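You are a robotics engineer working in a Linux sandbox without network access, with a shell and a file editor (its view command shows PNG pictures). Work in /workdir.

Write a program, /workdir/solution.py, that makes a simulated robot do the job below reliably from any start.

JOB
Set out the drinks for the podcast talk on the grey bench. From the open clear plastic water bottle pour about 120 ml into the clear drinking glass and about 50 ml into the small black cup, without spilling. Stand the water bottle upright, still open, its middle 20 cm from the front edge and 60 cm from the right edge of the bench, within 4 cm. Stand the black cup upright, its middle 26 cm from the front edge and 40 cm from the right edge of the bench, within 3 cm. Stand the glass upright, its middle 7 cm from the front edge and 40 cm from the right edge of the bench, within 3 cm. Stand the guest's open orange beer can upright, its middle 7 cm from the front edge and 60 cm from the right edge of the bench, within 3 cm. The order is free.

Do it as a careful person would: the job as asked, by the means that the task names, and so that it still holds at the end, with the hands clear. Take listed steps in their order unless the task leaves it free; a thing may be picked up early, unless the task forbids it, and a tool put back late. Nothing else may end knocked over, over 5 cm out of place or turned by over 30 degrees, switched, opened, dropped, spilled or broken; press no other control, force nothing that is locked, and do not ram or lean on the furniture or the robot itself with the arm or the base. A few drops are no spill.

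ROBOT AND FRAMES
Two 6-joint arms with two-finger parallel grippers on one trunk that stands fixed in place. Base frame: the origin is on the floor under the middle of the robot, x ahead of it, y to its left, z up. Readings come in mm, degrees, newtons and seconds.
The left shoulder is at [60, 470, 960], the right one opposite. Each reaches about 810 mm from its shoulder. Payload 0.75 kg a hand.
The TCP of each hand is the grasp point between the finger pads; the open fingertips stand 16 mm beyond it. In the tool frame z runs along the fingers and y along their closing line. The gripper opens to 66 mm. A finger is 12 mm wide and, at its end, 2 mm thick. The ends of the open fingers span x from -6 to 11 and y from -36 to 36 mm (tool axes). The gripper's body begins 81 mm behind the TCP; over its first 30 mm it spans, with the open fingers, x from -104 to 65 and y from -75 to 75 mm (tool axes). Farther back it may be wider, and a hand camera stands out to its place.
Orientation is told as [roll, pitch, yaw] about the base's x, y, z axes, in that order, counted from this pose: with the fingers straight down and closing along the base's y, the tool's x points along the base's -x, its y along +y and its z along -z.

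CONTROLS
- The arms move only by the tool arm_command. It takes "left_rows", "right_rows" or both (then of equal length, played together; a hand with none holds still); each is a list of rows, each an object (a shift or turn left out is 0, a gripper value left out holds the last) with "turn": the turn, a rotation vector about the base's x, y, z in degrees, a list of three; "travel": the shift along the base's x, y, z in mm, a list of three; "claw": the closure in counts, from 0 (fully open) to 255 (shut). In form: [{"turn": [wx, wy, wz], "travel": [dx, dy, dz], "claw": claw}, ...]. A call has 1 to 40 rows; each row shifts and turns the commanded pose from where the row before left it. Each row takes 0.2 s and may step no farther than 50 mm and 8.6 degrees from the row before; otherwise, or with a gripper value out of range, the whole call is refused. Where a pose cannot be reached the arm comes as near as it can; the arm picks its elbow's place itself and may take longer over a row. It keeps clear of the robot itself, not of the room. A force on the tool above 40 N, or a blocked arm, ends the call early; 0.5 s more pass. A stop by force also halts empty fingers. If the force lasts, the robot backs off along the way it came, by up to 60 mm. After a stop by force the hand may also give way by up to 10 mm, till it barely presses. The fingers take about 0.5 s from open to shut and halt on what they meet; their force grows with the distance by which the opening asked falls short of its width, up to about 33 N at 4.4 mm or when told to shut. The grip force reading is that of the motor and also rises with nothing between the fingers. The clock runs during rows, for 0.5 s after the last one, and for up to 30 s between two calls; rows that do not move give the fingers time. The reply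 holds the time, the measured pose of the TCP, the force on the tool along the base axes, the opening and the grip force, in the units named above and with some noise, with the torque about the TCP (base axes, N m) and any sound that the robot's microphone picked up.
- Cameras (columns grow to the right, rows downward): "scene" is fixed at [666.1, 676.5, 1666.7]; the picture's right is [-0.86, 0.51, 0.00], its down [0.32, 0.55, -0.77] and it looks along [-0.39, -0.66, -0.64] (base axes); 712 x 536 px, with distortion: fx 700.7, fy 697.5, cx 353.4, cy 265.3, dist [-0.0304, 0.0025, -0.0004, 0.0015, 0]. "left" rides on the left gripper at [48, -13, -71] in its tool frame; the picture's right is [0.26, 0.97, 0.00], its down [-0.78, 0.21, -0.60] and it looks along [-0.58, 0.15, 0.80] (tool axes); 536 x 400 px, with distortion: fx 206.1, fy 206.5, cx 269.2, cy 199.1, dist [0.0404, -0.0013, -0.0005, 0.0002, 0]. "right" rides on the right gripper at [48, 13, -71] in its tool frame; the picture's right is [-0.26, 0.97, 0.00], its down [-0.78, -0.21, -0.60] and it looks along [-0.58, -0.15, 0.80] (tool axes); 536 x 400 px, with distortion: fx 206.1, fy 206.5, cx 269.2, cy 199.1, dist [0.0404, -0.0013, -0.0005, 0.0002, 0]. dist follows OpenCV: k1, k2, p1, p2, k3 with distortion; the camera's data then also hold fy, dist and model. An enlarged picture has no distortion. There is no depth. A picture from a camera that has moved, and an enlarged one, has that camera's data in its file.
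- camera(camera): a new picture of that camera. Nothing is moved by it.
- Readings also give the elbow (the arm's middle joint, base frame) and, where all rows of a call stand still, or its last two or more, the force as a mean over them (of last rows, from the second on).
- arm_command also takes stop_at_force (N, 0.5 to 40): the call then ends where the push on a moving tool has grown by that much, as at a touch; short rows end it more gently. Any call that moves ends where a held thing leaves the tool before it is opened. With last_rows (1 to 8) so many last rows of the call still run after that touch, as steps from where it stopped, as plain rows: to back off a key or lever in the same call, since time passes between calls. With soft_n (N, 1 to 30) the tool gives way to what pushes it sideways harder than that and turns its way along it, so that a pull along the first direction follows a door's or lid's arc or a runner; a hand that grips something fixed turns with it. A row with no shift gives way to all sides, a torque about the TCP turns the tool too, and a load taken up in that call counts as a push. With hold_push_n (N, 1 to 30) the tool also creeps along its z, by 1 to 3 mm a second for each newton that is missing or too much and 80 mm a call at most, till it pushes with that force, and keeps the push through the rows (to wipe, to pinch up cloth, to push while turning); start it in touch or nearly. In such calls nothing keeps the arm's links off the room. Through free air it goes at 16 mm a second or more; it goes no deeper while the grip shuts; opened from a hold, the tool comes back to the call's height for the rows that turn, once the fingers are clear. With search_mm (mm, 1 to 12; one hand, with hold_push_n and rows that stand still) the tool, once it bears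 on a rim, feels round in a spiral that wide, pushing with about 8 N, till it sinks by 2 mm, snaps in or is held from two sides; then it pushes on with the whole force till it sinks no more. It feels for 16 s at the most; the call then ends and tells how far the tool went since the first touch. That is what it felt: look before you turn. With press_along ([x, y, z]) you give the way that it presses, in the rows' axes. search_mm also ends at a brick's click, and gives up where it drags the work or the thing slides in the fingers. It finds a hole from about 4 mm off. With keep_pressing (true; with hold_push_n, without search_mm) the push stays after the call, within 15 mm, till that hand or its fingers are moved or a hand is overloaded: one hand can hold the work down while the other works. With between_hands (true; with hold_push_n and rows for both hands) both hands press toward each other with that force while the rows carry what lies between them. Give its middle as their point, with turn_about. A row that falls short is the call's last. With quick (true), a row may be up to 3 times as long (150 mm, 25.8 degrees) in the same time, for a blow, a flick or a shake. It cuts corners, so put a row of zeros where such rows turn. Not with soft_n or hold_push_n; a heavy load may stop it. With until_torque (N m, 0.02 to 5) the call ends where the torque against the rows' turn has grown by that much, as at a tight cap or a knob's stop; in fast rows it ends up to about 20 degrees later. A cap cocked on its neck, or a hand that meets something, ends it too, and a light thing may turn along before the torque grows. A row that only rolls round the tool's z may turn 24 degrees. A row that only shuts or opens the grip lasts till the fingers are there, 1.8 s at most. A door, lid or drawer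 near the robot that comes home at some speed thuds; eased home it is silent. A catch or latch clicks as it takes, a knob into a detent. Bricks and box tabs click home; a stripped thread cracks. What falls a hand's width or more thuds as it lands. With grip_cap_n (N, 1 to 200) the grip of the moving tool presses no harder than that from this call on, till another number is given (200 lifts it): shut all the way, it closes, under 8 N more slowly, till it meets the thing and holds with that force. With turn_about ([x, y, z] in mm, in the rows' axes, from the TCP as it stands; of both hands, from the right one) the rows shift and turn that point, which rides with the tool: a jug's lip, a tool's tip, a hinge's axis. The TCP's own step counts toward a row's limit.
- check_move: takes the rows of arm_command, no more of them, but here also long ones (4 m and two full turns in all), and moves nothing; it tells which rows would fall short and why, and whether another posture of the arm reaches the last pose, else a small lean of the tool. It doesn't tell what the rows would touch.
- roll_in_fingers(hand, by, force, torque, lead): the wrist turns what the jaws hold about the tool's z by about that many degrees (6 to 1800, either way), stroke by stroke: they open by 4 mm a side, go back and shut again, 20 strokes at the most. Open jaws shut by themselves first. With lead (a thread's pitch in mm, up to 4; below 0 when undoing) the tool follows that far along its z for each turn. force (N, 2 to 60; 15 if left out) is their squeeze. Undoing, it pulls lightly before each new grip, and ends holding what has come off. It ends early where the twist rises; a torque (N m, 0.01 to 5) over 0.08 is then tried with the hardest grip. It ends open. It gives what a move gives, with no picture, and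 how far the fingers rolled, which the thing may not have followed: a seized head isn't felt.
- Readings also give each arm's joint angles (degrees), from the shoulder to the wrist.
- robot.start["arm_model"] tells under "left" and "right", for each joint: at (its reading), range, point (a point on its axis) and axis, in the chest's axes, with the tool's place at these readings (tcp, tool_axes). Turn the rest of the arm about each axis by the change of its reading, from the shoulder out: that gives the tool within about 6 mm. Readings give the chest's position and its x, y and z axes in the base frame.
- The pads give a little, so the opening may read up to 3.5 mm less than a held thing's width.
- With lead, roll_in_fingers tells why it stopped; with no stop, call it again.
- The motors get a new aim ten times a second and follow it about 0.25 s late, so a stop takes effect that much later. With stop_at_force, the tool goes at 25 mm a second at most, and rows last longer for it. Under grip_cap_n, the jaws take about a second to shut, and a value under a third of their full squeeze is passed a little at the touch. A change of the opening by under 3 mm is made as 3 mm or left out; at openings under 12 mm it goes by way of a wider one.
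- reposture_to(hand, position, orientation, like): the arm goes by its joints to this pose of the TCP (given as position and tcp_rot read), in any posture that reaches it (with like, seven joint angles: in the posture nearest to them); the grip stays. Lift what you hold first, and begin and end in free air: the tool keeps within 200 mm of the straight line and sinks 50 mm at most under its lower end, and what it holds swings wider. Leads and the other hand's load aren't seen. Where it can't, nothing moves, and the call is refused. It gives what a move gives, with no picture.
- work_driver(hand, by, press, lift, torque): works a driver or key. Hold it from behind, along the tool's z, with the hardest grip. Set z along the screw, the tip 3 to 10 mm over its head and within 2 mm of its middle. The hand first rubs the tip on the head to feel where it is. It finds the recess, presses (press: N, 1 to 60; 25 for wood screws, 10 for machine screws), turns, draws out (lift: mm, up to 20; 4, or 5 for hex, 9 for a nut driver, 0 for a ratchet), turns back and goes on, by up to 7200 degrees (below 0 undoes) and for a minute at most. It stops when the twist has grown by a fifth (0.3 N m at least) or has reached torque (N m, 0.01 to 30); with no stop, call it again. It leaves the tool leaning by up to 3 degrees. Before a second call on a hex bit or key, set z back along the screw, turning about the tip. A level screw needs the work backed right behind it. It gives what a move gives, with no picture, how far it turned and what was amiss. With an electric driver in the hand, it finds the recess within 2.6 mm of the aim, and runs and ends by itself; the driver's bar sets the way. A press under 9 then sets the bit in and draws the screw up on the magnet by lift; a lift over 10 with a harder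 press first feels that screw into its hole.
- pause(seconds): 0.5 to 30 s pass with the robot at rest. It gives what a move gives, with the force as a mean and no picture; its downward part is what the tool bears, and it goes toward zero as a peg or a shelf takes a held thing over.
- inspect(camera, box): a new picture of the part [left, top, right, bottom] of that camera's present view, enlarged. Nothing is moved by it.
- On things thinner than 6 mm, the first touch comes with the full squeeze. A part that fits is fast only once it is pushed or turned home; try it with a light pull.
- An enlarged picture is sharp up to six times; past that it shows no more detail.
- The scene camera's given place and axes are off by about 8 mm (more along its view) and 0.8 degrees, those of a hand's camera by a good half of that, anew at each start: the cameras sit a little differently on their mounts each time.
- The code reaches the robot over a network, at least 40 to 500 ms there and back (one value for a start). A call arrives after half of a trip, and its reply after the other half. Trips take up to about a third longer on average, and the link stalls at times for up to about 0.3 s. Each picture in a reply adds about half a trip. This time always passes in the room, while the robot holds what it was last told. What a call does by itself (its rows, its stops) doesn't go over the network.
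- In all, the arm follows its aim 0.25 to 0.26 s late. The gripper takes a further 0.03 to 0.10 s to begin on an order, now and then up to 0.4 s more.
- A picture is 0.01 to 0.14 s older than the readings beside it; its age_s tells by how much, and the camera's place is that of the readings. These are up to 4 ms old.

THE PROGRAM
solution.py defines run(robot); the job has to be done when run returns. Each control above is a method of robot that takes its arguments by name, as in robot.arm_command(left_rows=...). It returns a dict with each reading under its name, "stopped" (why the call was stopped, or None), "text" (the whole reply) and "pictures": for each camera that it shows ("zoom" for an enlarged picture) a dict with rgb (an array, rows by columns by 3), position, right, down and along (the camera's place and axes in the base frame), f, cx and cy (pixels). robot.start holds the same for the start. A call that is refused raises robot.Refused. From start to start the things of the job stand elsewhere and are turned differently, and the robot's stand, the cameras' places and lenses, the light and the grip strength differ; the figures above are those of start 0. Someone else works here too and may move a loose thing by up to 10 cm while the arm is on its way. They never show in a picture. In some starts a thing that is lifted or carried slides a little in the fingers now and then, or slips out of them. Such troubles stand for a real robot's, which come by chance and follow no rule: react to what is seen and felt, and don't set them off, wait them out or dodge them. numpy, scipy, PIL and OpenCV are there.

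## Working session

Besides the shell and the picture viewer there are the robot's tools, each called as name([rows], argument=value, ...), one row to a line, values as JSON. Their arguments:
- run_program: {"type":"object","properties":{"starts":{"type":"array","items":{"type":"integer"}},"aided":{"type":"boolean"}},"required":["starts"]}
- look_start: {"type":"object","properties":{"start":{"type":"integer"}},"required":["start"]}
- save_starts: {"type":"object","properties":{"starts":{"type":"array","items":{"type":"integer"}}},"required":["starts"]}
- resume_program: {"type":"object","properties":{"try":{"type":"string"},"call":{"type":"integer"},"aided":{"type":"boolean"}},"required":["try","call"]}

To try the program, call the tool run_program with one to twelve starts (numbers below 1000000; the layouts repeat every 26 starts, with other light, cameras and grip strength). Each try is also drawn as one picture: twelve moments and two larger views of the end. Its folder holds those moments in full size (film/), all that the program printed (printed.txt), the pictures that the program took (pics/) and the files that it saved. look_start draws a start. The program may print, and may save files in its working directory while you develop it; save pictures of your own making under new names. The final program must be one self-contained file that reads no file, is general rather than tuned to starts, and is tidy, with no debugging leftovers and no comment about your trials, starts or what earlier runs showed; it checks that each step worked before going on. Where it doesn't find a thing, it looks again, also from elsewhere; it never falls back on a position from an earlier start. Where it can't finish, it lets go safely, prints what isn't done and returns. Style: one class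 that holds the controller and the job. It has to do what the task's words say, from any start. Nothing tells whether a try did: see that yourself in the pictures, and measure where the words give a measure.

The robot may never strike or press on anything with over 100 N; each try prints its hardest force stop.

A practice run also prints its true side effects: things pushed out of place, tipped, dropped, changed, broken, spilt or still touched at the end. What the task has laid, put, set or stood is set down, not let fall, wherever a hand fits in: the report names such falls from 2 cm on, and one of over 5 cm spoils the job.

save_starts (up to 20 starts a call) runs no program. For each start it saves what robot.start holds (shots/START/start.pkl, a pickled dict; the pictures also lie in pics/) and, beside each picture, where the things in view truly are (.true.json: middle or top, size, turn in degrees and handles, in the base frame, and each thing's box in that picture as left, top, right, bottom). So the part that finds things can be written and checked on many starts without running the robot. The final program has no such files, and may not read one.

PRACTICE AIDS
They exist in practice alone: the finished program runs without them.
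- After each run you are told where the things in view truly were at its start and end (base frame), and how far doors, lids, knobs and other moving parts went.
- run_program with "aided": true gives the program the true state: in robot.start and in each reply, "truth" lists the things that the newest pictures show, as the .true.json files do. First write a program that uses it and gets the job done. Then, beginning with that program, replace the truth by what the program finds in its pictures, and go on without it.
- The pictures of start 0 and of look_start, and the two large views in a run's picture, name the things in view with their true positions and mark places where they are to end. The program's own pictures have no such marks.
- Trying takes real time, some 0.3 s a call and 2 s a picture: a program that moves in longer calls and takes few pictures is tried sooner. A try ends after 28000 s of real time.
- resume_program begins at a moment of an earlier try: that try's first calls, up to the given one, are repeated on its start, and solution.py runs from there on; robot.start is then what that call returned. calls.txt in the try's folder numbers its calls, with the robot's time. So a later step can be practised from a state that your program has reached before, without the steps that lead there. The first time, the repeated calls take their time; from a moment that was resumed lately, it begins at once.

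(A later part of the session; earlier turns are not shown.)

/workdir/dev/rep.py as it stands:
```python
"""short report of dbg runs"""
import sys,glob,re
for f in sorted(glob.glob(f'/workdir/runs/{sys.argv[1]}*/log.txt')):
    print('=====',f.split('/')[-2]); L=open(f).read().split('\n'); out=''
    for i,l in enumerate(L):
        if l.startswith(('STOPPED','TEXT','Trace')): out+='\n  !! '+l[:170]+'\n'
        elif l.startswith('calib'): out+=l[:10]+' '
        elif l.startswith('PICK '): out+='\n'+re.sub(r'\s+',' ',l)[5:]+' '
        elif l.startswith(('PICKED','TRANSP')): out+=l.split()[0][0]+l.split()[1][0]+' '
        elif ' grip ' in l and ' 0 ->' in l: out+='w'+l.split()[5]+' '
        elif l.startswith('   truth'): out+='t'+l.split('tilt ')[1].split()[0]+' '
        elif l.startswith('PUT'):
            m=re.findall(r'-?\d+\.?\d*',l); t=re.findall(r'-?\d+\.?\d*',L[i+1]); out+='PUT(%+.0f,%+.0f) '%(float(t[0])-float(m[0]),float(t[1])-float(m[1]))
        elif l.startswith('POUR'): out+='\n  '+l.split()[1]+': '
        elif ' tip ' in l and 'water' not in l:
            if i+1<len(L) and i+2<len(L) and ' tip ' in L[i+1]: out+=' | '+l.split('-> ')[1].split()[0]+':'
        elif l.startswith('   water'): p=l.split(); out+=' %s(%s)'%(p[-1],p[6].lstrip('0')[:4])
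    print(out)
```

```bash
cd /workdir; python3 dev/rep.py 045 2>&1 | cut -c1-300; for r in 1022 153; do echo $r; grep "LABEL\|  fit " runs/045_start$r/log.txt | cut -c1-120; done
```

```text
===== 045_start1022
calib 1326 
cup [ 0. -30.4 42. ] dip 60.0 az 56.07 w5.1 PT t3 TT t3 PUT(+1,+5) t0 
glass [ 0. -37.4 84. ] dip 60.0 az 36.61 w3.8 PT t2 TT t2 PUT(+1,+6) t0 
bottle [ 3. 0. 90.] dip 10.0 az 52.21 w58.4 PT t1 TT t1 PUT(-2,+3) t0 
bottle [ 3. 0. 90.] dip 10.0 az 32.18 w59.4 PT t2 TT t1 
  glass:  47(.003) | 66.9: 46(.004) | 75.3: 31(.004) | 78.8: 10(.002) | 81.6: 10(.030) 10(.033) | 83.4: 47(.028) 47(.029) | 84.6: 74(.049) 74(.044) | 85.9: 102(.066) 102(.060) | 85.7: 103(.060) 104(.066) | 86.4: 116(.063) 116(.068)TF t0 PUT(+2,+14) t6 
bottle [ 3. 0. 90.] dip 10.0 az 52.16 w53.8 PT t3 TT t6 TT t12 PUT(-29,-11) t0 
bottle [ 3. 0. 90.] dip 10.0 az 33.27 w59.4 PT t2 TT t0 
  cup:  2(1.36) | 85.6: 2(1.32) | 86.7: 2(1.31) | 88.1: 25(.991) 25(.992) | 88.4: 35(1.02) 35(1.06) | 88.6: 40(1.01) 40(1.02) | 89.0: 46(1.02) 46(1.06)TT t1 PUT(-2,+4) t0 
can [ 0. 0. 85.] dip 45.0 az -41.91 w64.6 PT t0 TT t1 PUT(-4,-2) t0 
===== 045_start151
calib 963  
cup [ 0. 30.4 42. ] dip 60.0 az 44.25 w5.1 PT t3 TT t3 PUT(+1,+6) t0 
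glass [ 0. -37.4 84. ] dip 60.0 az 36.19 w5.1 PT t4 TT t4 PUT(+2,+4) t0 
bottle [ 3. 0. 90.] dip 10.0 az 30.49 w58.2 PT t1 TT t1 
  glass:  134(.003) | 66.8: 0(.007) | 75.1: 241(.006) | 79.3: 247(.006) | 82.1: 279(.004) | 83.6: 36(.004) | 85.7: 36(.034) 37(.034) | 87.0: 62(.040) 61(.040) | 88.2: 88(.047) 88(.049) | 89.0: 107(.059) 107(.059) | 88.9: 115(.065) 115(.069)TT t1 
  cup:  1(.454) | 88.6: 7(1.20) 7(1.21) | 90.3: 32(1.09) 32(1.11) | 90.4: 40(1.12) 40(1.15) | 90.5: 45(1.14) 44(1.09) | 90.7: 48(1.09) 48(1.10)TT t1 PUT(-2,-4) t0 
can [ 0. 0. 85.] dip 45.0 az -35.92 w63.3 PT t2 TT t0 PUT(+1,-1) t0 
===== 045_start153
calib 1242 
cup [ 0. -30.4 42. ] dip 60.0 az 39.0 w5.2 PT t3 TT t3 PUT(+1,-3) t0 
glass [ 0. -37.4 84. ] dip 60.0 az 39.27 w4.8 PT t4 TT t4 PUT(+5,-2) t0 
bottle [ 3. 0. 90.] dip 10.0 az 30.49 w58.5 PT t1 TT t1 PUT(+0,+1) t0 
bottle [ 3. 0. 90.] dip 10.0 az 32.4 w57.7 PT t1 TT t1 
  glass:  24(.006) | 66.9: 55(.004) | 75.3: 269(.011) | 78.8: 267(.009) | 81.7: 38(.006) | 84.3: 33(.033) 33(.026) | 85.6: 72(.072) 72(.067) | 86.8: 99(.071) 99(.069) | 86.9: 110(.071) 109(.074) | 86.9: 113(.079) 113(.077) | 87.1: 119(.078) 119(.083)TT t1 
  cup:  2(.184) | 87.3: 2(.214) | 89.0: 20(1.07) 17(1.10) 20(1.08) 20(1.06) | 89.9: 34(1.06) 35(1.12) | 90.2: 48(1.05) 48(1.07)TT t2 PUT(-0,-4) t0 
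can [ 0. 0. 85.] dip 45.0 az -31.12 w64.4 PT t2 TT t1 PUT(-1,-3) t0 
===== 045_start29
calib 1234 
cup [ 0. 30.4 42. ] dip 60.0 az 22.76 w5.0 PT t4 TT t4 PUT(+1,+5) t0 
glass [ 0. 37.4 84. ] dip 60.0 az 23.08 w3.6 PT t1 TT t1 PUT(+4,+1) t0 
bottle [ 3. 0. 90.] dip 10.0 az 21.13 w58.5 PT t1 TT t2 
  glass:  5(.004) | 66.6: 38(.005) | 75.0: 22(.006) | 78.7: 278(.005) | 81.2: 25(.025) 24(.035) | 82.9: 55(.044) 55(.045) | 83.7: 79(.046) 79(.048) | 85.3: 107(.059) 108(.054) | 85.1: 110(.067) 110(.051) | 85.6: 120(.064) 120(.070)TT t2 
  cup:  1(1.21) | 85.3: 2(1.27) | 87.0: 27(.916) 28(.961) | 87.4: 41(1.03) 41(1.03) | 87.5: 47(1.05) 47(1.05)TT t1 PUT(+2,+2) t0 
can [ 0. 0. 85.] dip 45.0 az -50.13 w63.0 PT t1 TT t0 PUT(+5,-3) t0 
1022
LABEL v 42 [-0.1  1.3 -2.9] off [ 2.3 -2.2 91.5] err [-1.  -6.6 -2.9]
   fit v 43 off [ 0.3  0.6 88.6] lean [0. 1. 0.] mid err [ 0.4 -5.8 -0.7] tilt 1.5 1
   fit v 44 off [ 0.4  0.7 88.3] lean [0.  1.5 0. ] mid err [ 0.8 -4.5  0.2] tilt 0.8 1
LABEL v 53 [ 0.6  0.6 -1.2] off [ 2.1 -1.7 90.6] err [-0.4 -4.7 -1.2]
   fit v 54 off [ 0.3  1.  88.7] lean [0.  1.4 0. ] mid err [ 1.1 -4.4  0.3] tilt 2.3 2
   fit v 55 off [ 0.5  0.7 90. ] lean [0.  2.1 0. ] mid err [-0.6 -4.9 -1.1] tilt 1.0 1
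   fit v 58 off [ 0.1  0.8 90.2] lean [0.  2.6 0. ] mid err [-2.2 -2.8 -0.8] tilt 54.4 55
   fit v 60 off [-0.6  1.6 91.3] lean [0.  4.8 0. ] mid err [-1.6 -2.6 -1.1] tilt 62.9 64
   fit v 62 off [-0.3  1.8 91.5] lean [0.  4.5 0. ] mid err [-2.2 -2.4 -1.3] tilt 72.0 73
   fit v 64 off [-0.1  1.4 91.3] lean [0.  4.5 0. ] mid err [-1.7 -2.4 -1.5] tilt 75.3 76
   fit v 67 off [ 0.1  1.6 91.8] lean [0.  4.3 0. ] mid err [-1.6 -2.6 -1.7] tilt 78.2 79
   fit v 70 off [-3.   1.1 93.9] lean [0.  9.3 0. ] mid err [-1.4 -2.6 -2.4] tilt 78.6 79
   fit v 73 off [-2.7  0.6 93.6] lean [0.  9.7 0. ] mid err [-1.7 -3.  -2.1] tilt 81.1 82
   fit v 76 off [-2.9  0.8 94. ] lean [0.  9.7 0. ] mid err [-2.  -2.1 -2. ] tilt 82.7 83
   fit v 79 off [-4.5  1.7 94.6] lean [ 0.  10.4  0. ] mid err [-1.8 -2.6 -0.8] tilt 81.9 82
   fit v 82 off [-5.2  0.7 94.1] lean [ 0.  10.2  0. ] mid err [-0.5 -4.4 -1.8] tilt 0.5 0
LABEL v 91 [-5.2  2.5  1.9] off [ 5.6 -4.3 87.4] err [ 1.2  9.8 -0.1]
   fit v 92 off [ 9.1  0.7 59.9] lean [0.  5.3 0. ] mid err [ 3.3 -1.2 26.6] tilt 6.4 3
   fit v 93 off [10.7  1.3 62.1] lean [0.  3.2 0. ] mid err [ 8.  -4.1 24.2] tilt 1.4 8
   fit v 94 off [ 6.6  1.6 56.5] lean [0.  7.1 0. ] mid err [ 8.3 -5.3 28.8] tilt 4.5 6
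   fit v 95 off [ 7.7  2.4 55.7] lean [0.  9.1 0. ] mid err [ 9.2 -2.9 30.3] tilt 1.9 11
LABEL v 104 [2.5 0.9 0.6] off [-0.7  2.5 83.4] err [ 0.5 -4.4  0.6]
   fit v 105 off [-1.7 -0.4 81.5] lean [0.  0.9 0. ] mid err [ 1.6 -4.7  2.3] tilt 1.9 2
   fit v 106 off [-0.8  0.1 82.4] lean [0. 1. 0.] mid err [ 0.2 -5.7 -0.1] tilt 1.6 1
   fit v 109 off [-0.7  0.4 81.9] lean [0.  4.3 0. ] mid err [-0.1 -1.8 -2.2] tilt 81.9 82
   fit v 111 off [ 0.2  1.  83.3] lean [0.  3.2 0. ] mid err [ 0.5 -3.1 -2.8] tilt 82.6 82
   fit v 113 off [-0.6  0.6 82.5] lean [0.  4.1 0. ] mid err [ 0.7 -1.9 -2.3] tilt 82.8 83
   fit v 116 off [-0.5  0.7 82.7] lean [0.  3.7 0. ] mid err [ 0.3 -2.  -2.8] tilt 84.8 85
   fit v 119 off [ 0.3  0.6 82.9] lean [0.  3.4 0. ] mid err [ 0.1 -2.2 -2.5] tilt 85.3 85
   fit v 122 off [-0.5  0.7 83.1] lean [0.  3.6 0. ] mid err [ 0.3 -2.1 -2.2] tilt 85.0 85
   fit v 125 off [ 0.8  0.1 82.6] lean [0.  3.7 0. ] mid err [-1.2 -5.8 -0.3] tilt 0.8 1
   fit v 126 off [ 0.3 -0.1 81.6] lean [0.  3.9 0. ] mid err [ 1.3 -3.9  1.1] tilt 0.2 0
153
LABEL v 42 [0.1 0.3 0.3] off [ 3.4 -1.9 87. ] err [-1.9  0.6  0.3]
   fit v 43 off [ 1.  -0.4 84.7] lean [0.  1.5 0. ] mid err [-0.8  0.4  2.1] tilt 1.8 1
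   fit v 44 off [ 1.3  0.6 85.1] lean [ 0.  -0.1  0. ] mid err [1.  0.5 1.9] tilt 1.2 1
LABEL v 53 [1.5 0.1 1.9] off [ 3.  -2.4 85.6] err [-0.7  1.2  1.9]
   fit v 54 off [ 1.3  0.4 83. ] lean [0.  1.1 0. ] mid err [0.9 0.3 3.5] tilt 1.9 1
   fit v 55 off [ 4.1  0.1 86.3] lean [0.  2.6 0. ] mid err [0.7 1.3 0.6] tilt 2.2 2
   fit v 58 off [10.2  0.3 92. ] lean [0.  4.8 0. ] mid err [-0.5  1.9 -0.1] tilt 53.6 54
   fit v 60 off [ 9.8  0.8 90.9] lean [0.  5.2 0. ] mid err [-1.1  1.8 -0.7] tilt 63.5 64
   fit v 62 off [ 9.5  1.4 90.3] lean [0.  6.2 0. ] mid err [-1.1  1.9  0.4] tilt 71.3 72
   fit v 64 off [ 9.7  1.1 91.6] lean [0.  4.1 0. ] mid err [-0.7  1.7 -0.9] tilt 76.0 76
   fit v 66 off [ 9.8  1.2 91.4] lean [0.  4.9 0. ] mid err [-1.1  1.7 -0.7] tilt 77.9 78
   fit v 69 off [ 9.2  1.7 90.5] lean [0.  6.6 0. ] mid err [-1.3  2.7  0.6] tilt 80.4 82
   fit v 72 off [ 9.1  1.8 89.8] lean [0.  6.7 0. ] mid err [-1.8  2.8  0.4] tilt 82.5 84
   fit v 75 off [ 9.2  1.6 90.5] lean [0.  6.5 0. ] mid err [-0.9  2.9 -0.5] tilt 83.6 85
   fit v 78 off [ 9.1  1.7 90.4] lean [0.  6.6 0. ] mid err [-1.5  2.5 -0.3] tilt 83.7 85
   fit v 81 off [ 9.   1.7 90.1] lean [0.  6.5 0. ] mid err [-1.6  3.3 -0.2] tilt 83.4 85
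   fit v 84 off [ 8.9  0.6 89.4] lean [0.  6.7 0. ] mid err [2.  0.2 1.3] tilt 1.3 1
   fit v 85 off [ 9.5 -0.1 91.6] lean [0.  3.8 0. ] mid err [ 1.5  0.7 -1.5] tilt 2.9 2
   fit v 88 off [10.   0.4 91.5] lean [0.  5.5 0. ] mid err [-0.6  3.1 -1.9] tilt 82.9 84
   fit v 90 off [ 9.5  0.9 91.6] lean [0.  5.1 0. ] mid err [ 0.2  3.3 -1.7] tilt 84.3 85
   fit v 95 off [ 9.7  0.7 92.2] lean [0.  4.4 0. ] mid err [ 0.6  2.4 -2.2] tilt 85.9 86
   fit v 98 off [ 9.5  0.9 91.2] lean [0.  5.4 0. ] mid err [-0.6  3.4 -2.1] tilt 86.4 87
   fit v 101 off [ 9.5 -0.3 90.5] lean [0.  4.7 0. ] mid err [ 1.7  0.4 -0.7] tilt 0.7 1
   fit v 102 off [12.1  0.4 92.8] lean [0.  9.2 0. ] mid err [ 0.7 -0.2  2.3] tilt 4.0 3
```

```bash
cd /workdir; ls; wc -l src/*
```

```text
__pycache__
dev
pics
runs
shots
solution.py
src
start0
  210 src/00_head.py
  108 src/10_motion.py
   80 src/20_cam.py
  113 src/30_calib.py
  203 src/40_find.py
  205 src/50_plan.py
  133 src/60_carry.py
  177 src/70_pour.py
   45 src/80_job.py
    4 src/99_run.py
 1278 total
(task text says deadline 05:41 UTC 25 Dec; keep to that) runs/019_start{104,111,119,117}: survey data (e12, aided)
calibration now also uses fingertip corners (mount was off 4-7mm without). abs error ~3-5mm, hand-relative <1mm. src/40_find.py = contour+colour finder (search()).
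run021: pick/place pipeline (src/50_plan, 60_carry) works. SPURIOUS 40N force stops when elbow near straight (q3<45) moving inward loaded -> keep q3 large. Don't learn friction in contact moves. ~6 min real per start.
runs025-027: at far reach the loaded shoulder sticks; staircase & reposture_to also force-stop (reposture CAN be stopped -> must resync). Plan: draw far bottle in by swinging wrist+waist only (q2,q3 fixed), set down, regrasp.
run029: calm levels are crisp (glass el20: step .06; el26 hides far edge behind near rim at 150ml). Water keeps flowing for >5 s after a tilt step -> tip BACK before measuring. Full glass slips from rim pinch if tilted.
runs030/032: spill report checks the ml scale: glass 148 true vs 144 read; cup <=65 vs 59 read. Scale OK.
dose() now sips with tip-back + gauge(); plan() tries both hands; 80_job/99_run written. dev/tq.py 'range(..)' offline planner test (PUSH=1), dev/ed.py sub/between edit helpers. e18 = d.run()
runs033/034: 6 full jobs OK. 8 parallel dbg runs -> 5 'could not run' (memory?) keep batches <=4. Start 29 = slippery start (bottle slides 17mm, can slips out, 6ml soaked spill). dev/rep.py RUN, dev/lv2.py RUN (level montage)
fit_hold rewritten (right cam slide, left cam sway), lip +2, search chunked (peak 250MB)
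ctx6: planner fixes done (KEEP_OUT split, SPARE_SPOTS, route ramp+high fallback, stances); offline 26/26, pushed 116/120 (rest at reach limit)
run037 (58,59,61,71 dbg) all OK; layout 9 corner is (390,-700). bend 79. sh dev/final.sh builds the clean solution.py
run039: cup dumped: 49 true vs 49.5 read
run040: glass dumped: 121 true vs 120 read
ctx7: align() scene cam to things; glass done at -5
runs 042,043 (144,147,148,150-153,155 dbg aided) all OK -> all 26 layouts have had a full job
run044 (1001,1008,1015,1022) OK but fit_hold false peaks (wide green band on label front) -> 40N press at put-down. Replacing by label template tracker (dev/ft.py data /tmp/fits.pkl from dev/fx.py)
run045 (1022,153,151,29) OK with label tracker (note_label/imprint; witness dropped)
```

```bash
cd /workdir; cat src/00_head* src/10_motion* src/20_cam*
```

```text
"""Sets out the drinks on the bench: pours water into a glass and a cup and stands
glass, cup, bottle and can on their places.

Lengths are in mm, angles in degrees, volumes in ml, all in the robot's base frame.
"""
import heapq
import itertools

import cv2
import numpy as np
from scipy.spatial.transform import Rotation

# The arms: link lengths, joint ranges, and the signs that turn readings into model angles.
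SHOULDER = {"left": np.array([60.0, 470.0, 960.0]), "right": np.array([60.0, -470.0, 960.0])}
UPPER_ARM, FOREARM, HAND, ELBOW_KINK = 305.9, 300.0, 199.7, 11.25
JOINT_RANGE = np.array([[-175, 175], [-104, 70], [2, 178], [-175, 175], [-105, 126], [-175, 175.0]])
JOINT_SIGN = {"right": np.ones(6), "left": np.array([-1, 1, 1, -1, 1, -1.0])}
FINGERS_DOWN = np.diag([-1.0, 1.0, -1.0])
WRIST_TO_TOOL = np.array([[0, 0, 1.0], [0, 1, 0], [-1, 0, 0]])
CAMERA_PLACE = {"left": np.array([48, -13, -71.0]), "right": np.array([48, 13, -71.0])}
CAMERA_AXES = {hand: np.array([[-0.2588 * s, 0.9659, 0.0], [-0.7799, -0.209 * s, -0.59],
                               [-0.57, -0.1527 * s, 0.8074]]).T for hand, s in (("left", -1), ("right", 1))}
FINGERTIPS = np.array([[8.0, -33.0, 15.0], [8.0, 33.0, 15.0]])
# The hand in its tool frame. A finger's y counts outward from its pad; balls are (x, y, z, radius).
FINGER_CORNERS = np.array([[-4, 0, 16], [9, 0, 16], [-13, 0, -62], [-13, 30, -62], [14, 25, -20], [16, 42, -60.0]])
FINGER_BALLS = np.array([[3, 1, 10, 6], [2, 5, -10, 10], [0, 11, -30, 17], [-12, 14, -55, 16], [12, 14, -55, 16.0]])
HAND_BALLS = np.array([[x, y, -96, 20] for x in (-10, 10) for y in (-58, -29, 0, 29, 58)]
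                      + [[50, -10, -78, 17], [50, 10, -78, 17], [-55, 0, -120, 22], [-85, 0, -115, 30],
                         [0, 0, -135, 36], [0, 0, -170, 36], [0, 0, -200, 38.0]])
UP = np.array([0.0, 0.0, 1.0])
BENCH = 915.0
# Boxes that the arms keep out of, from the bench's front right corner: the bench itself,
# the wall beside it, and the strips along its back for the appliances, their handles and the tools.
KEEP_OUT = np.array([[[0, -999, -999], [999, 2500, 6]], [[-999, -999, -999], [999, -10, 999]],
                     [[436, 0, 0], [999, 2500, 330]], [[403, 0, 140], [999, 2500, 250]],
                     [[270, 820, 0], [999, 2500, 85]], [[305, 1060, 0], [999, 2500, 250]]], float)
# Bare spots of the bench, between towel and bottle cap, on which a thing may be stood aside.
SPARE_SPOTS = [(x, y, 0) for x in range(60, 331, 45) for y in range(400, 781, 45) if x < 200 or y < 680]

# The job: each thing's distance from the front and from the right edge, and the leeway; the drinks.
GOALS = {"glass": (70, 400, 30), "cup": (260, 400, 30), "bottle": (200, 600, 40), "can": (70, 600, 30)}
DRINKS = {"glass": 120.0, "cup": 50.0}

# The things. sure: the likeness that counts as seen; wall: two (radius, height) of the outline;
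# rims: circles that show, as (radius, height, degrees to either side of the near point);
# paint: coloured patches, as (colour, radius, lowest, highest, degrees to either side).
THINGS = {
    "glass": {"radius": 38.7, "height": 92, "sure": 0.3, "wall": [(35.2, 5), (38.6, 88)],
              "rims": [(37.4, 92, 180), (37.4, 92, 174), (32.5, 12.5, 180)], "paint": []},
    "cup": {"radius": 31.5, "height": 50, "sure": 0.55, "wall": [(29.2, 4), (31.3, 46)],
            "rims": [(30.4, 50, 180), (29, 0.5, 75)], "paint": [("dark", 30, 10, 42, 55)]},
    "can": {"radius": 32.7, "height": 115, "sure": 0.35, "wall": [(32.7, 15), (32.7, 95)],
            "rims": [(26.3, 115, 180), (32.7, 98.5, 70)], "paint": [("orange", 32.7, 50, 92, 55)]},
    "bottle": {"radius": 32.2, "height": 213, "sure": 0.25, "wall": [(32.2, 65), (32.2, 108)],
               "rims": [(15.6, 199.3, 120), (32.2, 61.5, 70), (32.2, 111.5, 70)],
               "paint": [("yellow", 15, 199.3, 199.3, 100), ("green", 32.2, 63.5, 63.5, 55)]}}
# Points on the near side of the bottle's label, from the bottle's foot.
LABEL = np.array([[-32.2 * np.cos(angle), 32.2 * np.sin(angle), height + angle]
                  for angle in np.linspace(-0.9, 0.9, 14) for height in range(60, 113, 2)])

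# How the things are held. Glass and cup are pinched by the rim, since the jaws don't span them.
# branch: the way the wrist bends; dips: of the fingers; swing: the liked azimuth off the arm's plane;
# opening: of the jaws on the way in; widths: what they may read on the thing; load: its weight in N;
# offsets: the TCP from the foot (ahead, left, up);
# stations: the far look, the near look and the point over the thing, as (back along the fingers, up);
# bend: with a straighter elbow, friction reads as an overload when the arm draws the load in.
RIM_GRIP = {"hands": ("right", "left"), "branch": 1, "dips": (60, 50, 72, 40), "swing": 0,
            "opening": 30, "widths": (1.5, 12), "stations": [(190, 20), (75, 15), (0, 32)], "bend": 50}
GRIPS = {
    "glass": {**RIM_GRIP, "load": 2.0, "offsets": [(0, -37.4, 84), (0, 37.4, 84)]},
    "cup": {**RIM_GRIP, "load": 0.3, "offsets": [(0, -30.4, 42), (0, 30.4, 42)]},
    "can": {"hands": ("left", "right"), "branch": 1, "dips": (45, 35, 55), "swing": 0,
            "opening": 66, "widths": (58, 65.5), "load": 3.0, "offsets": [(0, 0, 85)],
            "stations": [(190, 20), (100, 10), (0, 50)], "bend": 55},
    "bottle": {"hands": ("right", "left"), "branch": -1, "dips": (10, 3), "swing": -15,
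               "opening": 66, "widths": (50, 64.5), "load": 3.5, "offsets": [(3, 0, 90)],
               "stations": [(190, 90), (100, 55), (0, 72)], "bend": 79}}
LIFT = 32.0

# Insides, as heights and the radii there.
BORES = {"glass": ([12.5, 92], [32.3, 36]), "cup": ([3, 50], [27, 29.4]),
         "bottle": ([2, 10, 135, 150, 170, 190, 212.5], [26, 30.7, 30.7, 26.2, 18.2, 11.8, 10.8])}
# How water shows against a vessel's far wall: the weights of log red, green and blue, the least
# step in that tint, and the angles from above at which it is best seen; the largest sip that the
# vessel takes, and the shortfall that isn't worth another one.
WATER = {"glass": {"tint": (-1, 0, 1), "step": 0.014, "elevations": (20, 16, 24), "sip": 28, "short": 5},
         "cup": {"tint": (0.4, 0.3, 0.3), "step": 0.2, "elevations": (42, 39, 36), "sip": 20, "short": 4}}

# Postures from which the hand cameras look the bench over; they turn every wrist joint both ways.
SURVEY = {
    "right": [(22, -38, 112, -22, 95, 80), (12, -26, 100, -14, 90, 112), (5, -45, 128, 36, 62, -49),
              (18, -20, 91, 8, 72, -106), (21, 15, 42, 17, 105, -66), (16, -26, 108, 40, 41, 56),
              (30, -22, 105, -42, 50, 110), (53, 1, 67, -5, 89, 58), (45, 5, 62, -25, 75, -45)],
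    "left": [(-15, -21, 95, -31, 91, -15), (-32, -38, 118, -18, 55, 22), (-36, -13, 85, -1, 69, 94),
             (-42, 15, 45, -10, 100, 40), (-25, -19, 103, -45, 38, -49), (-50, -30, 115, 45, 42, -110),
             (-57, 10, 55, -1, 85, -38), (-50, 5, 62, 25, 75, 45)]}
REST = np.array([0.0, -22.0, 85.0, 0.0, 85.0, 0.0])


def turn(vector):
    """Rotation matrix of a rotation vector in degrees."""
    return cv2.Rodrigues(np.radians(np.asarray(vector, float)))[0]


def turn_vector(matrix):
    return Rotation.from_matrix(matrix).as_rotvec(degrees=True)


def unit(vector):
    return vector / (np.linalg.norm(vector, axis=-1, keepdims=True) + 1e-12)


def heading(azimuth):
    return np.array([np.cos(np.radians(azimuth)), np.sin(np.radians(azimuth)), 0.0])


def bearing(vector):
    return np.degrees(np.arctan2(vector[1], vector[0]))


def pointing(azimuth, dip):
    """Tool axes with the fingers along an azimuth, dipped below the level, closing level."""
    return turn([0, 0, azimuth]) @ turn([0, dip - 90, 0]) @ FINGERS_DOWN


def links(hand, q):
    """Elbow, wrist, TCP and tool axes of an arm at the joint angles q."""
    waist = turn([0, 0, q[0]])
    elbow = SHOULDER[hand] + waist @ turn([0, q[1] + ELBOW_KINK, 0])[:, 2] * UPPER_ARM
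    forearm = waist @ turn([0, q[1] + q[2] - 90, 0])
    wrist = elbow + forearm[:, 0] * FOREARM
    axes = forearm @ turn([q[3], 0, 0]) @ turn([0, q[4], 0]) @ turn([q[5], 0, 0]) @ WRIST_TO_TOOL
    return elbow, wrist, wrist + axes[:, 2] * HAND, axes


def forward(hand, q):
    return links(hand, q)[2:]


def inverse(hand, place, axes, branch):
    """Joint angles for a tool pose, with the wrist bent the way of branch's sign; None if too far."""
    wrist = place - axes[:, 2] * HAND - SHOULDER[hand]
    cosine = (wrist @ wrist - UPPER_ARM ** 2 - FOREARM ** 2) / (2 * UPPER_ARM * FOREARM)
    if abs(cosine) > 1:
        return None
    bend = np.arccos(cosine)
    rise = (np.arctan2(wrist[2], np.hypot(*wrist[:2]))
            + np.arctan2(FOREARM * np.sin(bend), UPPER_ARM + FOREARM * cosine))
    q = [bearing(wrist), 90 - np.degrees(rise) - ELBOW_KINK, np.degrees(bend) + ELBOW_KINK]
    rest = (turn([0, 0, q[0]]) @ turn([0, q[1] + q[2] - 90, 0])).T @ axes @ WRIST_TO_TOOL.T
    sign = 1 if branch >= 0 else -1
    return np.r_[q, np.degrees([np.arctan2(sign * rest[1, 0], -sign * rest[2, 0]),
                                sign * np.arccos(np.clip(rest[0, 0], -1, 1)),
                                np.arctan2(sign * rest[0, 1], sign * rest[0, 2])])]


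def joint_room(q):
    """Degrees left before a joint reaches its limit or the wrist is straight."""
    if q is None:
        return -np.inf
    return min((q - JOINT_RANGE[:, 0]).min(), (JOINT_RANGE[:, 1] - q).min(), abs(q[4]) - 5)


def content(name, level):
    """What an upright vessel holds up to a level."""
    heights = np.linspace(BORES[name][0][0], level, 50)
    return np.pi * np.mean(np.interp(heights, *BORES[name]) ** 2) * (level - heights[0]) / 1000


def retained(tilt):
    """What the bottle can hold at a tilt."""
    heights = np.arange(BORES["bottle"][0][0], BORES["bottle"][0][-1] + 0.1, 0.5)
    radii = np.interp(heights, *BORES["bottle"])
    cosine, sine = np.cos(np.radians(tilt)), np.sin(np.radians(tilt))
    weir = (heights * cosine - radii * sine)[heights > 135].max()
    dry = np.clip((heights * cosine - weir) / (radii * sine + 1e-9), -1, 1)
    return np.sum(radii ** 2 * (np.arccos(dry) - dry * np.sqrt(1 - dry ** 2))) * 0.5 / 1000


def project(view, points):
    """Pixels of base-frame points in a view; points behind the camera land far outside."""
    local = (np.asarray(points, float) - view["place"]) @ view["axes"]
    plane = np.where(local[..., 2:] > 5, local[..., :2] / np.maximum(local[..., 2:], 5), 9.0)
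    return view["centre"] + plane * view["focal"]


def sight(view, pixels):
    """Base-frame unit rays through pixels of a view."""
    plane = (np.asarray(pixels, float) - view["centre"]) / view["focal"]
    return unit(np.concatenate([plane, np.ones_like(plane[..., :1])], -1)) @ view["axes"].T


class DrinksJob:
    """The controller of both arms and the cameras, and the job itself."""

    def __init__(self, robot):
        self.robot = robot
        self.state = robot.start
        self.joint_error = {hand: np.zeros(6) for hand in SHOULDER}
        self.mount_error = {camera: np.zeros(6) for camera in ("left", "right", "scene")}
        self.command = {hand: None for hand in SHOULDER}
        self.friction = {hand: np.zeros((2, 6)) for hand in SHOULDER}
        self.load = {hand: 0.0 for hand in SHOULDER}
        self.touching = False
        self.corner = None
        self.at = {}
        self.hold = None
        self.poured = {name: 0.0 for name in DRINKS}
        self.brink = retained(55)

    # ------------------------------------------------------------------ motion

    def read_joints(self, hand):
        """Joint angles as the motors count them, taken from the steadier pose reading."""
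        angles = np.delete(self.state[hand + "_joint angles"], 2) * JOINT_SIGN[hand]
        axes = Rotation.from_euler("xyz", self.state[hand + "_tcp_rot"], degrees=True).as_matrix()
        q = inverse(hand, np.array(self.state[hand + "_position"]), axes @ FINGERS_DOWN, angles[4])
        return q if q is not None and np.abs(q - angles).max() < 1 else angles

    def joints(self, hand):
        return self.read_joints(hand) + self.joint_error[hand]

    def pose(self, hand):
        return forward(hand, self.joints(hand))

    def opening(self, hand):
        return self.state[hand + "_gripper_width"]

    def reposture(self, hand, q):
        """Moves through free air to a posture, which may lie on the wrist's other branch."""
        q = q - self.joint_error[hand]
        place, axes = forward(hand, q)
        self.state = self.robot.reposture_to(
            hand=hand, position=place.tolist(), like=np.insert(q * JOINT_SIGN[hand], 2, 0).tolist(),
            orientation=Rotation.from_matrix(axes @ FINGERS_DOWN).as_euler("xyz", degrees=True).tolist())
        self.command[hand] = q
        if self.state["stopped"]:
            self.command[hand] = self.read_joints(hand)
            raise RuntimeError(f"the {hand} arm was {self.state['stopped']}")

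    def lead(self, hand, q):
        """How far each joint's command has to lie from it to move it down (row 0) or up (row 1)."""
        height = forward(hand, q)[0][2]
        lever = np.array([forward(hand, q + step)[0][2] - height for step in np.eye(6) * 0.0573])
        bare = np.array([[-0.2, -0.75 - 2.8 * abs(lever[1]), -0.5 - 1.1 * abs(lever[2]), -0.2, -0.3, -0.2],
                         [0.2, 0.0, 0.1, 0.4, 0.2, 0.3]])
        weight = self.load[hand] * lever * [0, 0.3, 0.3, 1.5, 1.5, 1.5]
        return bare + weight + 0.4 * np.abs(weight) * [[-1], [1]] + self.friction[hand]

    def send(self, hand, commands, width=None):
        """Plays joint commands, one row each or more where a row would be too long."""
        rows = []
        place, axes = forward(hand, self.command[hand])
        for q in commands:
            next_place, next_axes = forward(hand, q)
            travel, twist = next_place - place, turn_vector(next_axes @ axes.T)
            count = int(max(np.linalg.norm(travel) / 49, np.linalg.norm(twist) / 8.5)) + 1
            row = {"travel": (travel / count).tolist(), "turn": (twist / count).tolist()}
            rows += [row if width is None else {**row, "claw": round(255 * (1 - width / 66))}] * count
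            place, axes = next_place, next_axes
        self.command[hand] = commands[-1]
        for first in range(0, len(rows), 40):
            self.state = self.robot.arm_command(**{hand + "_rows": rows[first:first + 40]})
            if self.state["stopped"] or "out of reach" in self.state["text"]:
                self.reposture(hand, self.joints(hand) + self.lead(hand, self.joints(hand)).mean(0))
                return False
        return True

    def follow(self, hand, postures, width=None):
        """Runs through postures, leading each joint by its sag and friction. False if stopped."""
        start = self.joints(hand)
        anchor, way, commands = start, np.zeros(6, int), []
        for q in postures:
            moving = np.abs(q - anchor) > [0.03, 0.12, 0.12, 0.15, 0.12, 0.1]
            way = np.where(moving, np.sign(q - anchor), way).astype(int)
            anchor = np.where(moving, q, anchor)
            down, up = self.lead(hand, q)
            lead = np.where(way > 0, up, np.where(way < 0, down, (up + down) / 2))
            commands.append(q - self.joint_error[hand] + lead)
        if not self.send(hand, commands, width):
            return False
        miss = np.clip(postures[-1] - self.joints(hand), -1, 1)
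        for joint in np.flatnonzero(way * (not self.touching)):
            self.friction[hand][int(way[joint] > 0), joint] += 0.6 * miss[joint]
        self.friction[hand] = np.clip(self.friction[hand], -1, 1)
        return True

    def line(self, hand, start, place, axes, step=30, pivot=np.zeros(3)):
        """Postures along which the tool point pivot runs straight from start to a pose; None if it can't."""
        first_place, first_axes = forward(hand, start)
        twist = turn_vector(axes @ first_axes.T)
        count = int(max(np.linalg.norm(place - first_place) / step, np.linalg.norm(twist) / (2 + step / 8))) + 1
        begin, end = first_place + first_axes @ pivot, place + axes @ pivot
        postures = []
        for share in np.arange(1, count + 1) / count:
            between = turn(twist * share) @ first_axes
            q = inverse(hand, begin + (end - begin) * share - between @ pivot, between, start[4])
            if joint_room(q) < 2 or np.abs(q - (postures or [start])[-1]).max() > 60:
                return None
            postures.append(q)
        return postures

    def move(self, hand, place, axes, step=30, within=None, pivot=np.zeros(3), width=None):
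        """Straight move, step mm a row, corrected until it ends within so many mm. False if stopped."""
        for _ in range(1 if within is None else 6):
            postures = self.line(hand, self.joints(hand), place, axes, step, pivot)
            if postures is None:
                raise RuntimeError(f"the {hand} arm can't reach {np.round(place)}")
            if not self.follow(hand, postures, width):
                return False
            if within is None or np.linalg.norm((self.pose(hand)[0] - place) * [1, 1, 0.4]) < within:
                break
        return True

    def grip(self, hand, width):
        """Sets the opening; 0 shuts with the whole force."""
        self.send(hand, [self.command[hand]] * 3, width)

    # ----------------------------------------------------------------- cameras

    def photograph(self, camera, box=None):
        """A new view of a camera, or of a box in it; free of distortion, with its true pose."""
        if box is None:
            picture = self.robot.camera(camera=camera)["pictures"][camera]
        else:
            picture = self.robot.inspect(camera=camera, box=[int(v) for v in box])["pictures"]["zoom"]
        focal = np.array([picture["f"], picture.get("fy", picture["f"])])
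        image = np.ascontiguousarray(picture["rgb"])
        if "dist" in picture:
            lens = np.array([[focal[0], 0, picture["cx"]], [0, focal[1], picture["cy"]], [0, 0, 1]])
            maps = cv2.initUndistortRectifyMap(lens, np.asarray(picture["dist"]), None, lens,
                                               image.shape[1::-1], cv2.CV_32FC1)
            image = cv2.remap(image, *maps, cv2.INTER_CUBIC, borderMode=cv2.BORDER_REPLICATE)
        axes = Rotation.from_matrix(np.stack([picture[k] for k in ("right", "down", "along")], 1)).as_matrix()
        view = {"camera": camera, "image": image, "focal": focal,
                "centre": np.array([picture["cx"], picture["cy"]]),
                "read": (np.asarray(picture["position"], float), axes)}
        if camera != "scene":
            view.update(joints=self.read_joints(camera), opening=self.opening(camera))
        self.correct(view)
        return view

    def correct(self, view):
        """Puts a view's camera where the joint and mount errors found so far say it truly was."""
        camera, (place, axes) = view["camera"], view["read"]
        mount = self.mount_error[camera]
        if camera == "scene":
            view["place"], view["axes"] = place + mount[:3], turn(mount[3:]) @ axes
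            return
        read_place, read_axes = forward(camera, view["joints"])
        true_place, true_axes = forward(camera, view["joints"] + self.joint_error[camera])
        view["place"] = true_place + true_axes @ (read_axes.T @ (place - read_place) + mount[:3])
        view["axes"] = true_axes @ turn(mount[3:]) @ read_axes.T @ axes

    def enlarge(self, camera, point, radius):
        """An enlarged view of a ball round a point."""
        picture = self.robot.start["pictures"][camera]
        size = np.array(picture["rgb"].shape[1::-1])
        view = {"focal": picture["f"], "centre": np.array([picture["cx"], picture["cy"]])}
        if camera == "scene":
            view.update(place=picture["position"], axes=np.stack([picture[k] for k in ("right", "down", "along")], 1))
        else:
            tcp, tool = self.pose(camera)
            view.update(place=tcp + tool @ (CAMERA_PLACE[camera] + self.mount_error[camera][:3]),
                        axes=tool @ CAMERA_AXES[camera])
        ray = (point - view["place"]) @ view["axes"]
        half = size * np.clip(radius * view["focal"] * np.linalg.norm(ray) / ray[2] ** 2 / size[1], 1 / 12, 0.5)
        middle = np.clip(project(view, point), half, size - half)
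        return self.photograph(camera, np.round(np.r_[middle - half, middle + half]))

    def looking(self, hand, eye, target, roll=0.0, above=10.0):
        """Tool pose that has the hand's camera at eye and target so many degrees off the fingers' side."""
        ray = unit(np.asarray(target, float) - eye)
        axes = pointing(bearing(ray), np.degrees(np.arcsin(-ray[2])) + 35.2 - above)
        seen = axes @ CAMERA_AXES[hand] @ [0, -np.sin(np.radians(above)), np.cos(np.radians(above))]
        axes = turn(ray * roll) @ Rotation.align_vectors([ray], [seen])[0].as_matrix() @ axes
        return eye - axes @ CAMERA_PLACE[hand], axes

    def unhidden(self, view, margin=1.5):
        """Mask of the pixels that the picture's border and the camera's own fingers leave free."""
        mask = np.zeros(view["image"].shape[:2], np.uint8)
        mask[6:-6, 6:-6] = 1
        hand = view["camera"]
        if hand != "scene":
            tcp, tool = forward(hand, view["joints"] + self.joint_error[hand])
            for side in (-1, 1):
                corners = (FINGER_CORNERS + [0, view["opening"] / 2, 0]) * [1, side, 1]
                corners = corners[:, None] + margin * np.array([[1, 1, 0], [1, -1, 0], [-1, 1, 0], [-1, -1, 0]])
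                outline = project(view, tcp + corners.reshape(-1, 3) @ tool.T).astype(np.int32)
                cv2.fillConvexPoly(mask, cv2.convexHull(outline), 0)
        return mask

    @staticmethod
    def brightness(view):
        """A view's brightness, evened out between dim and bright light."""
        grey = view["image"].astype(np.float32).mean(2) + 2
        return np.clip(255 * (grey / np.percentile(grey, 98)) ** 0.6, 0, 255).astype(np.float32)
```

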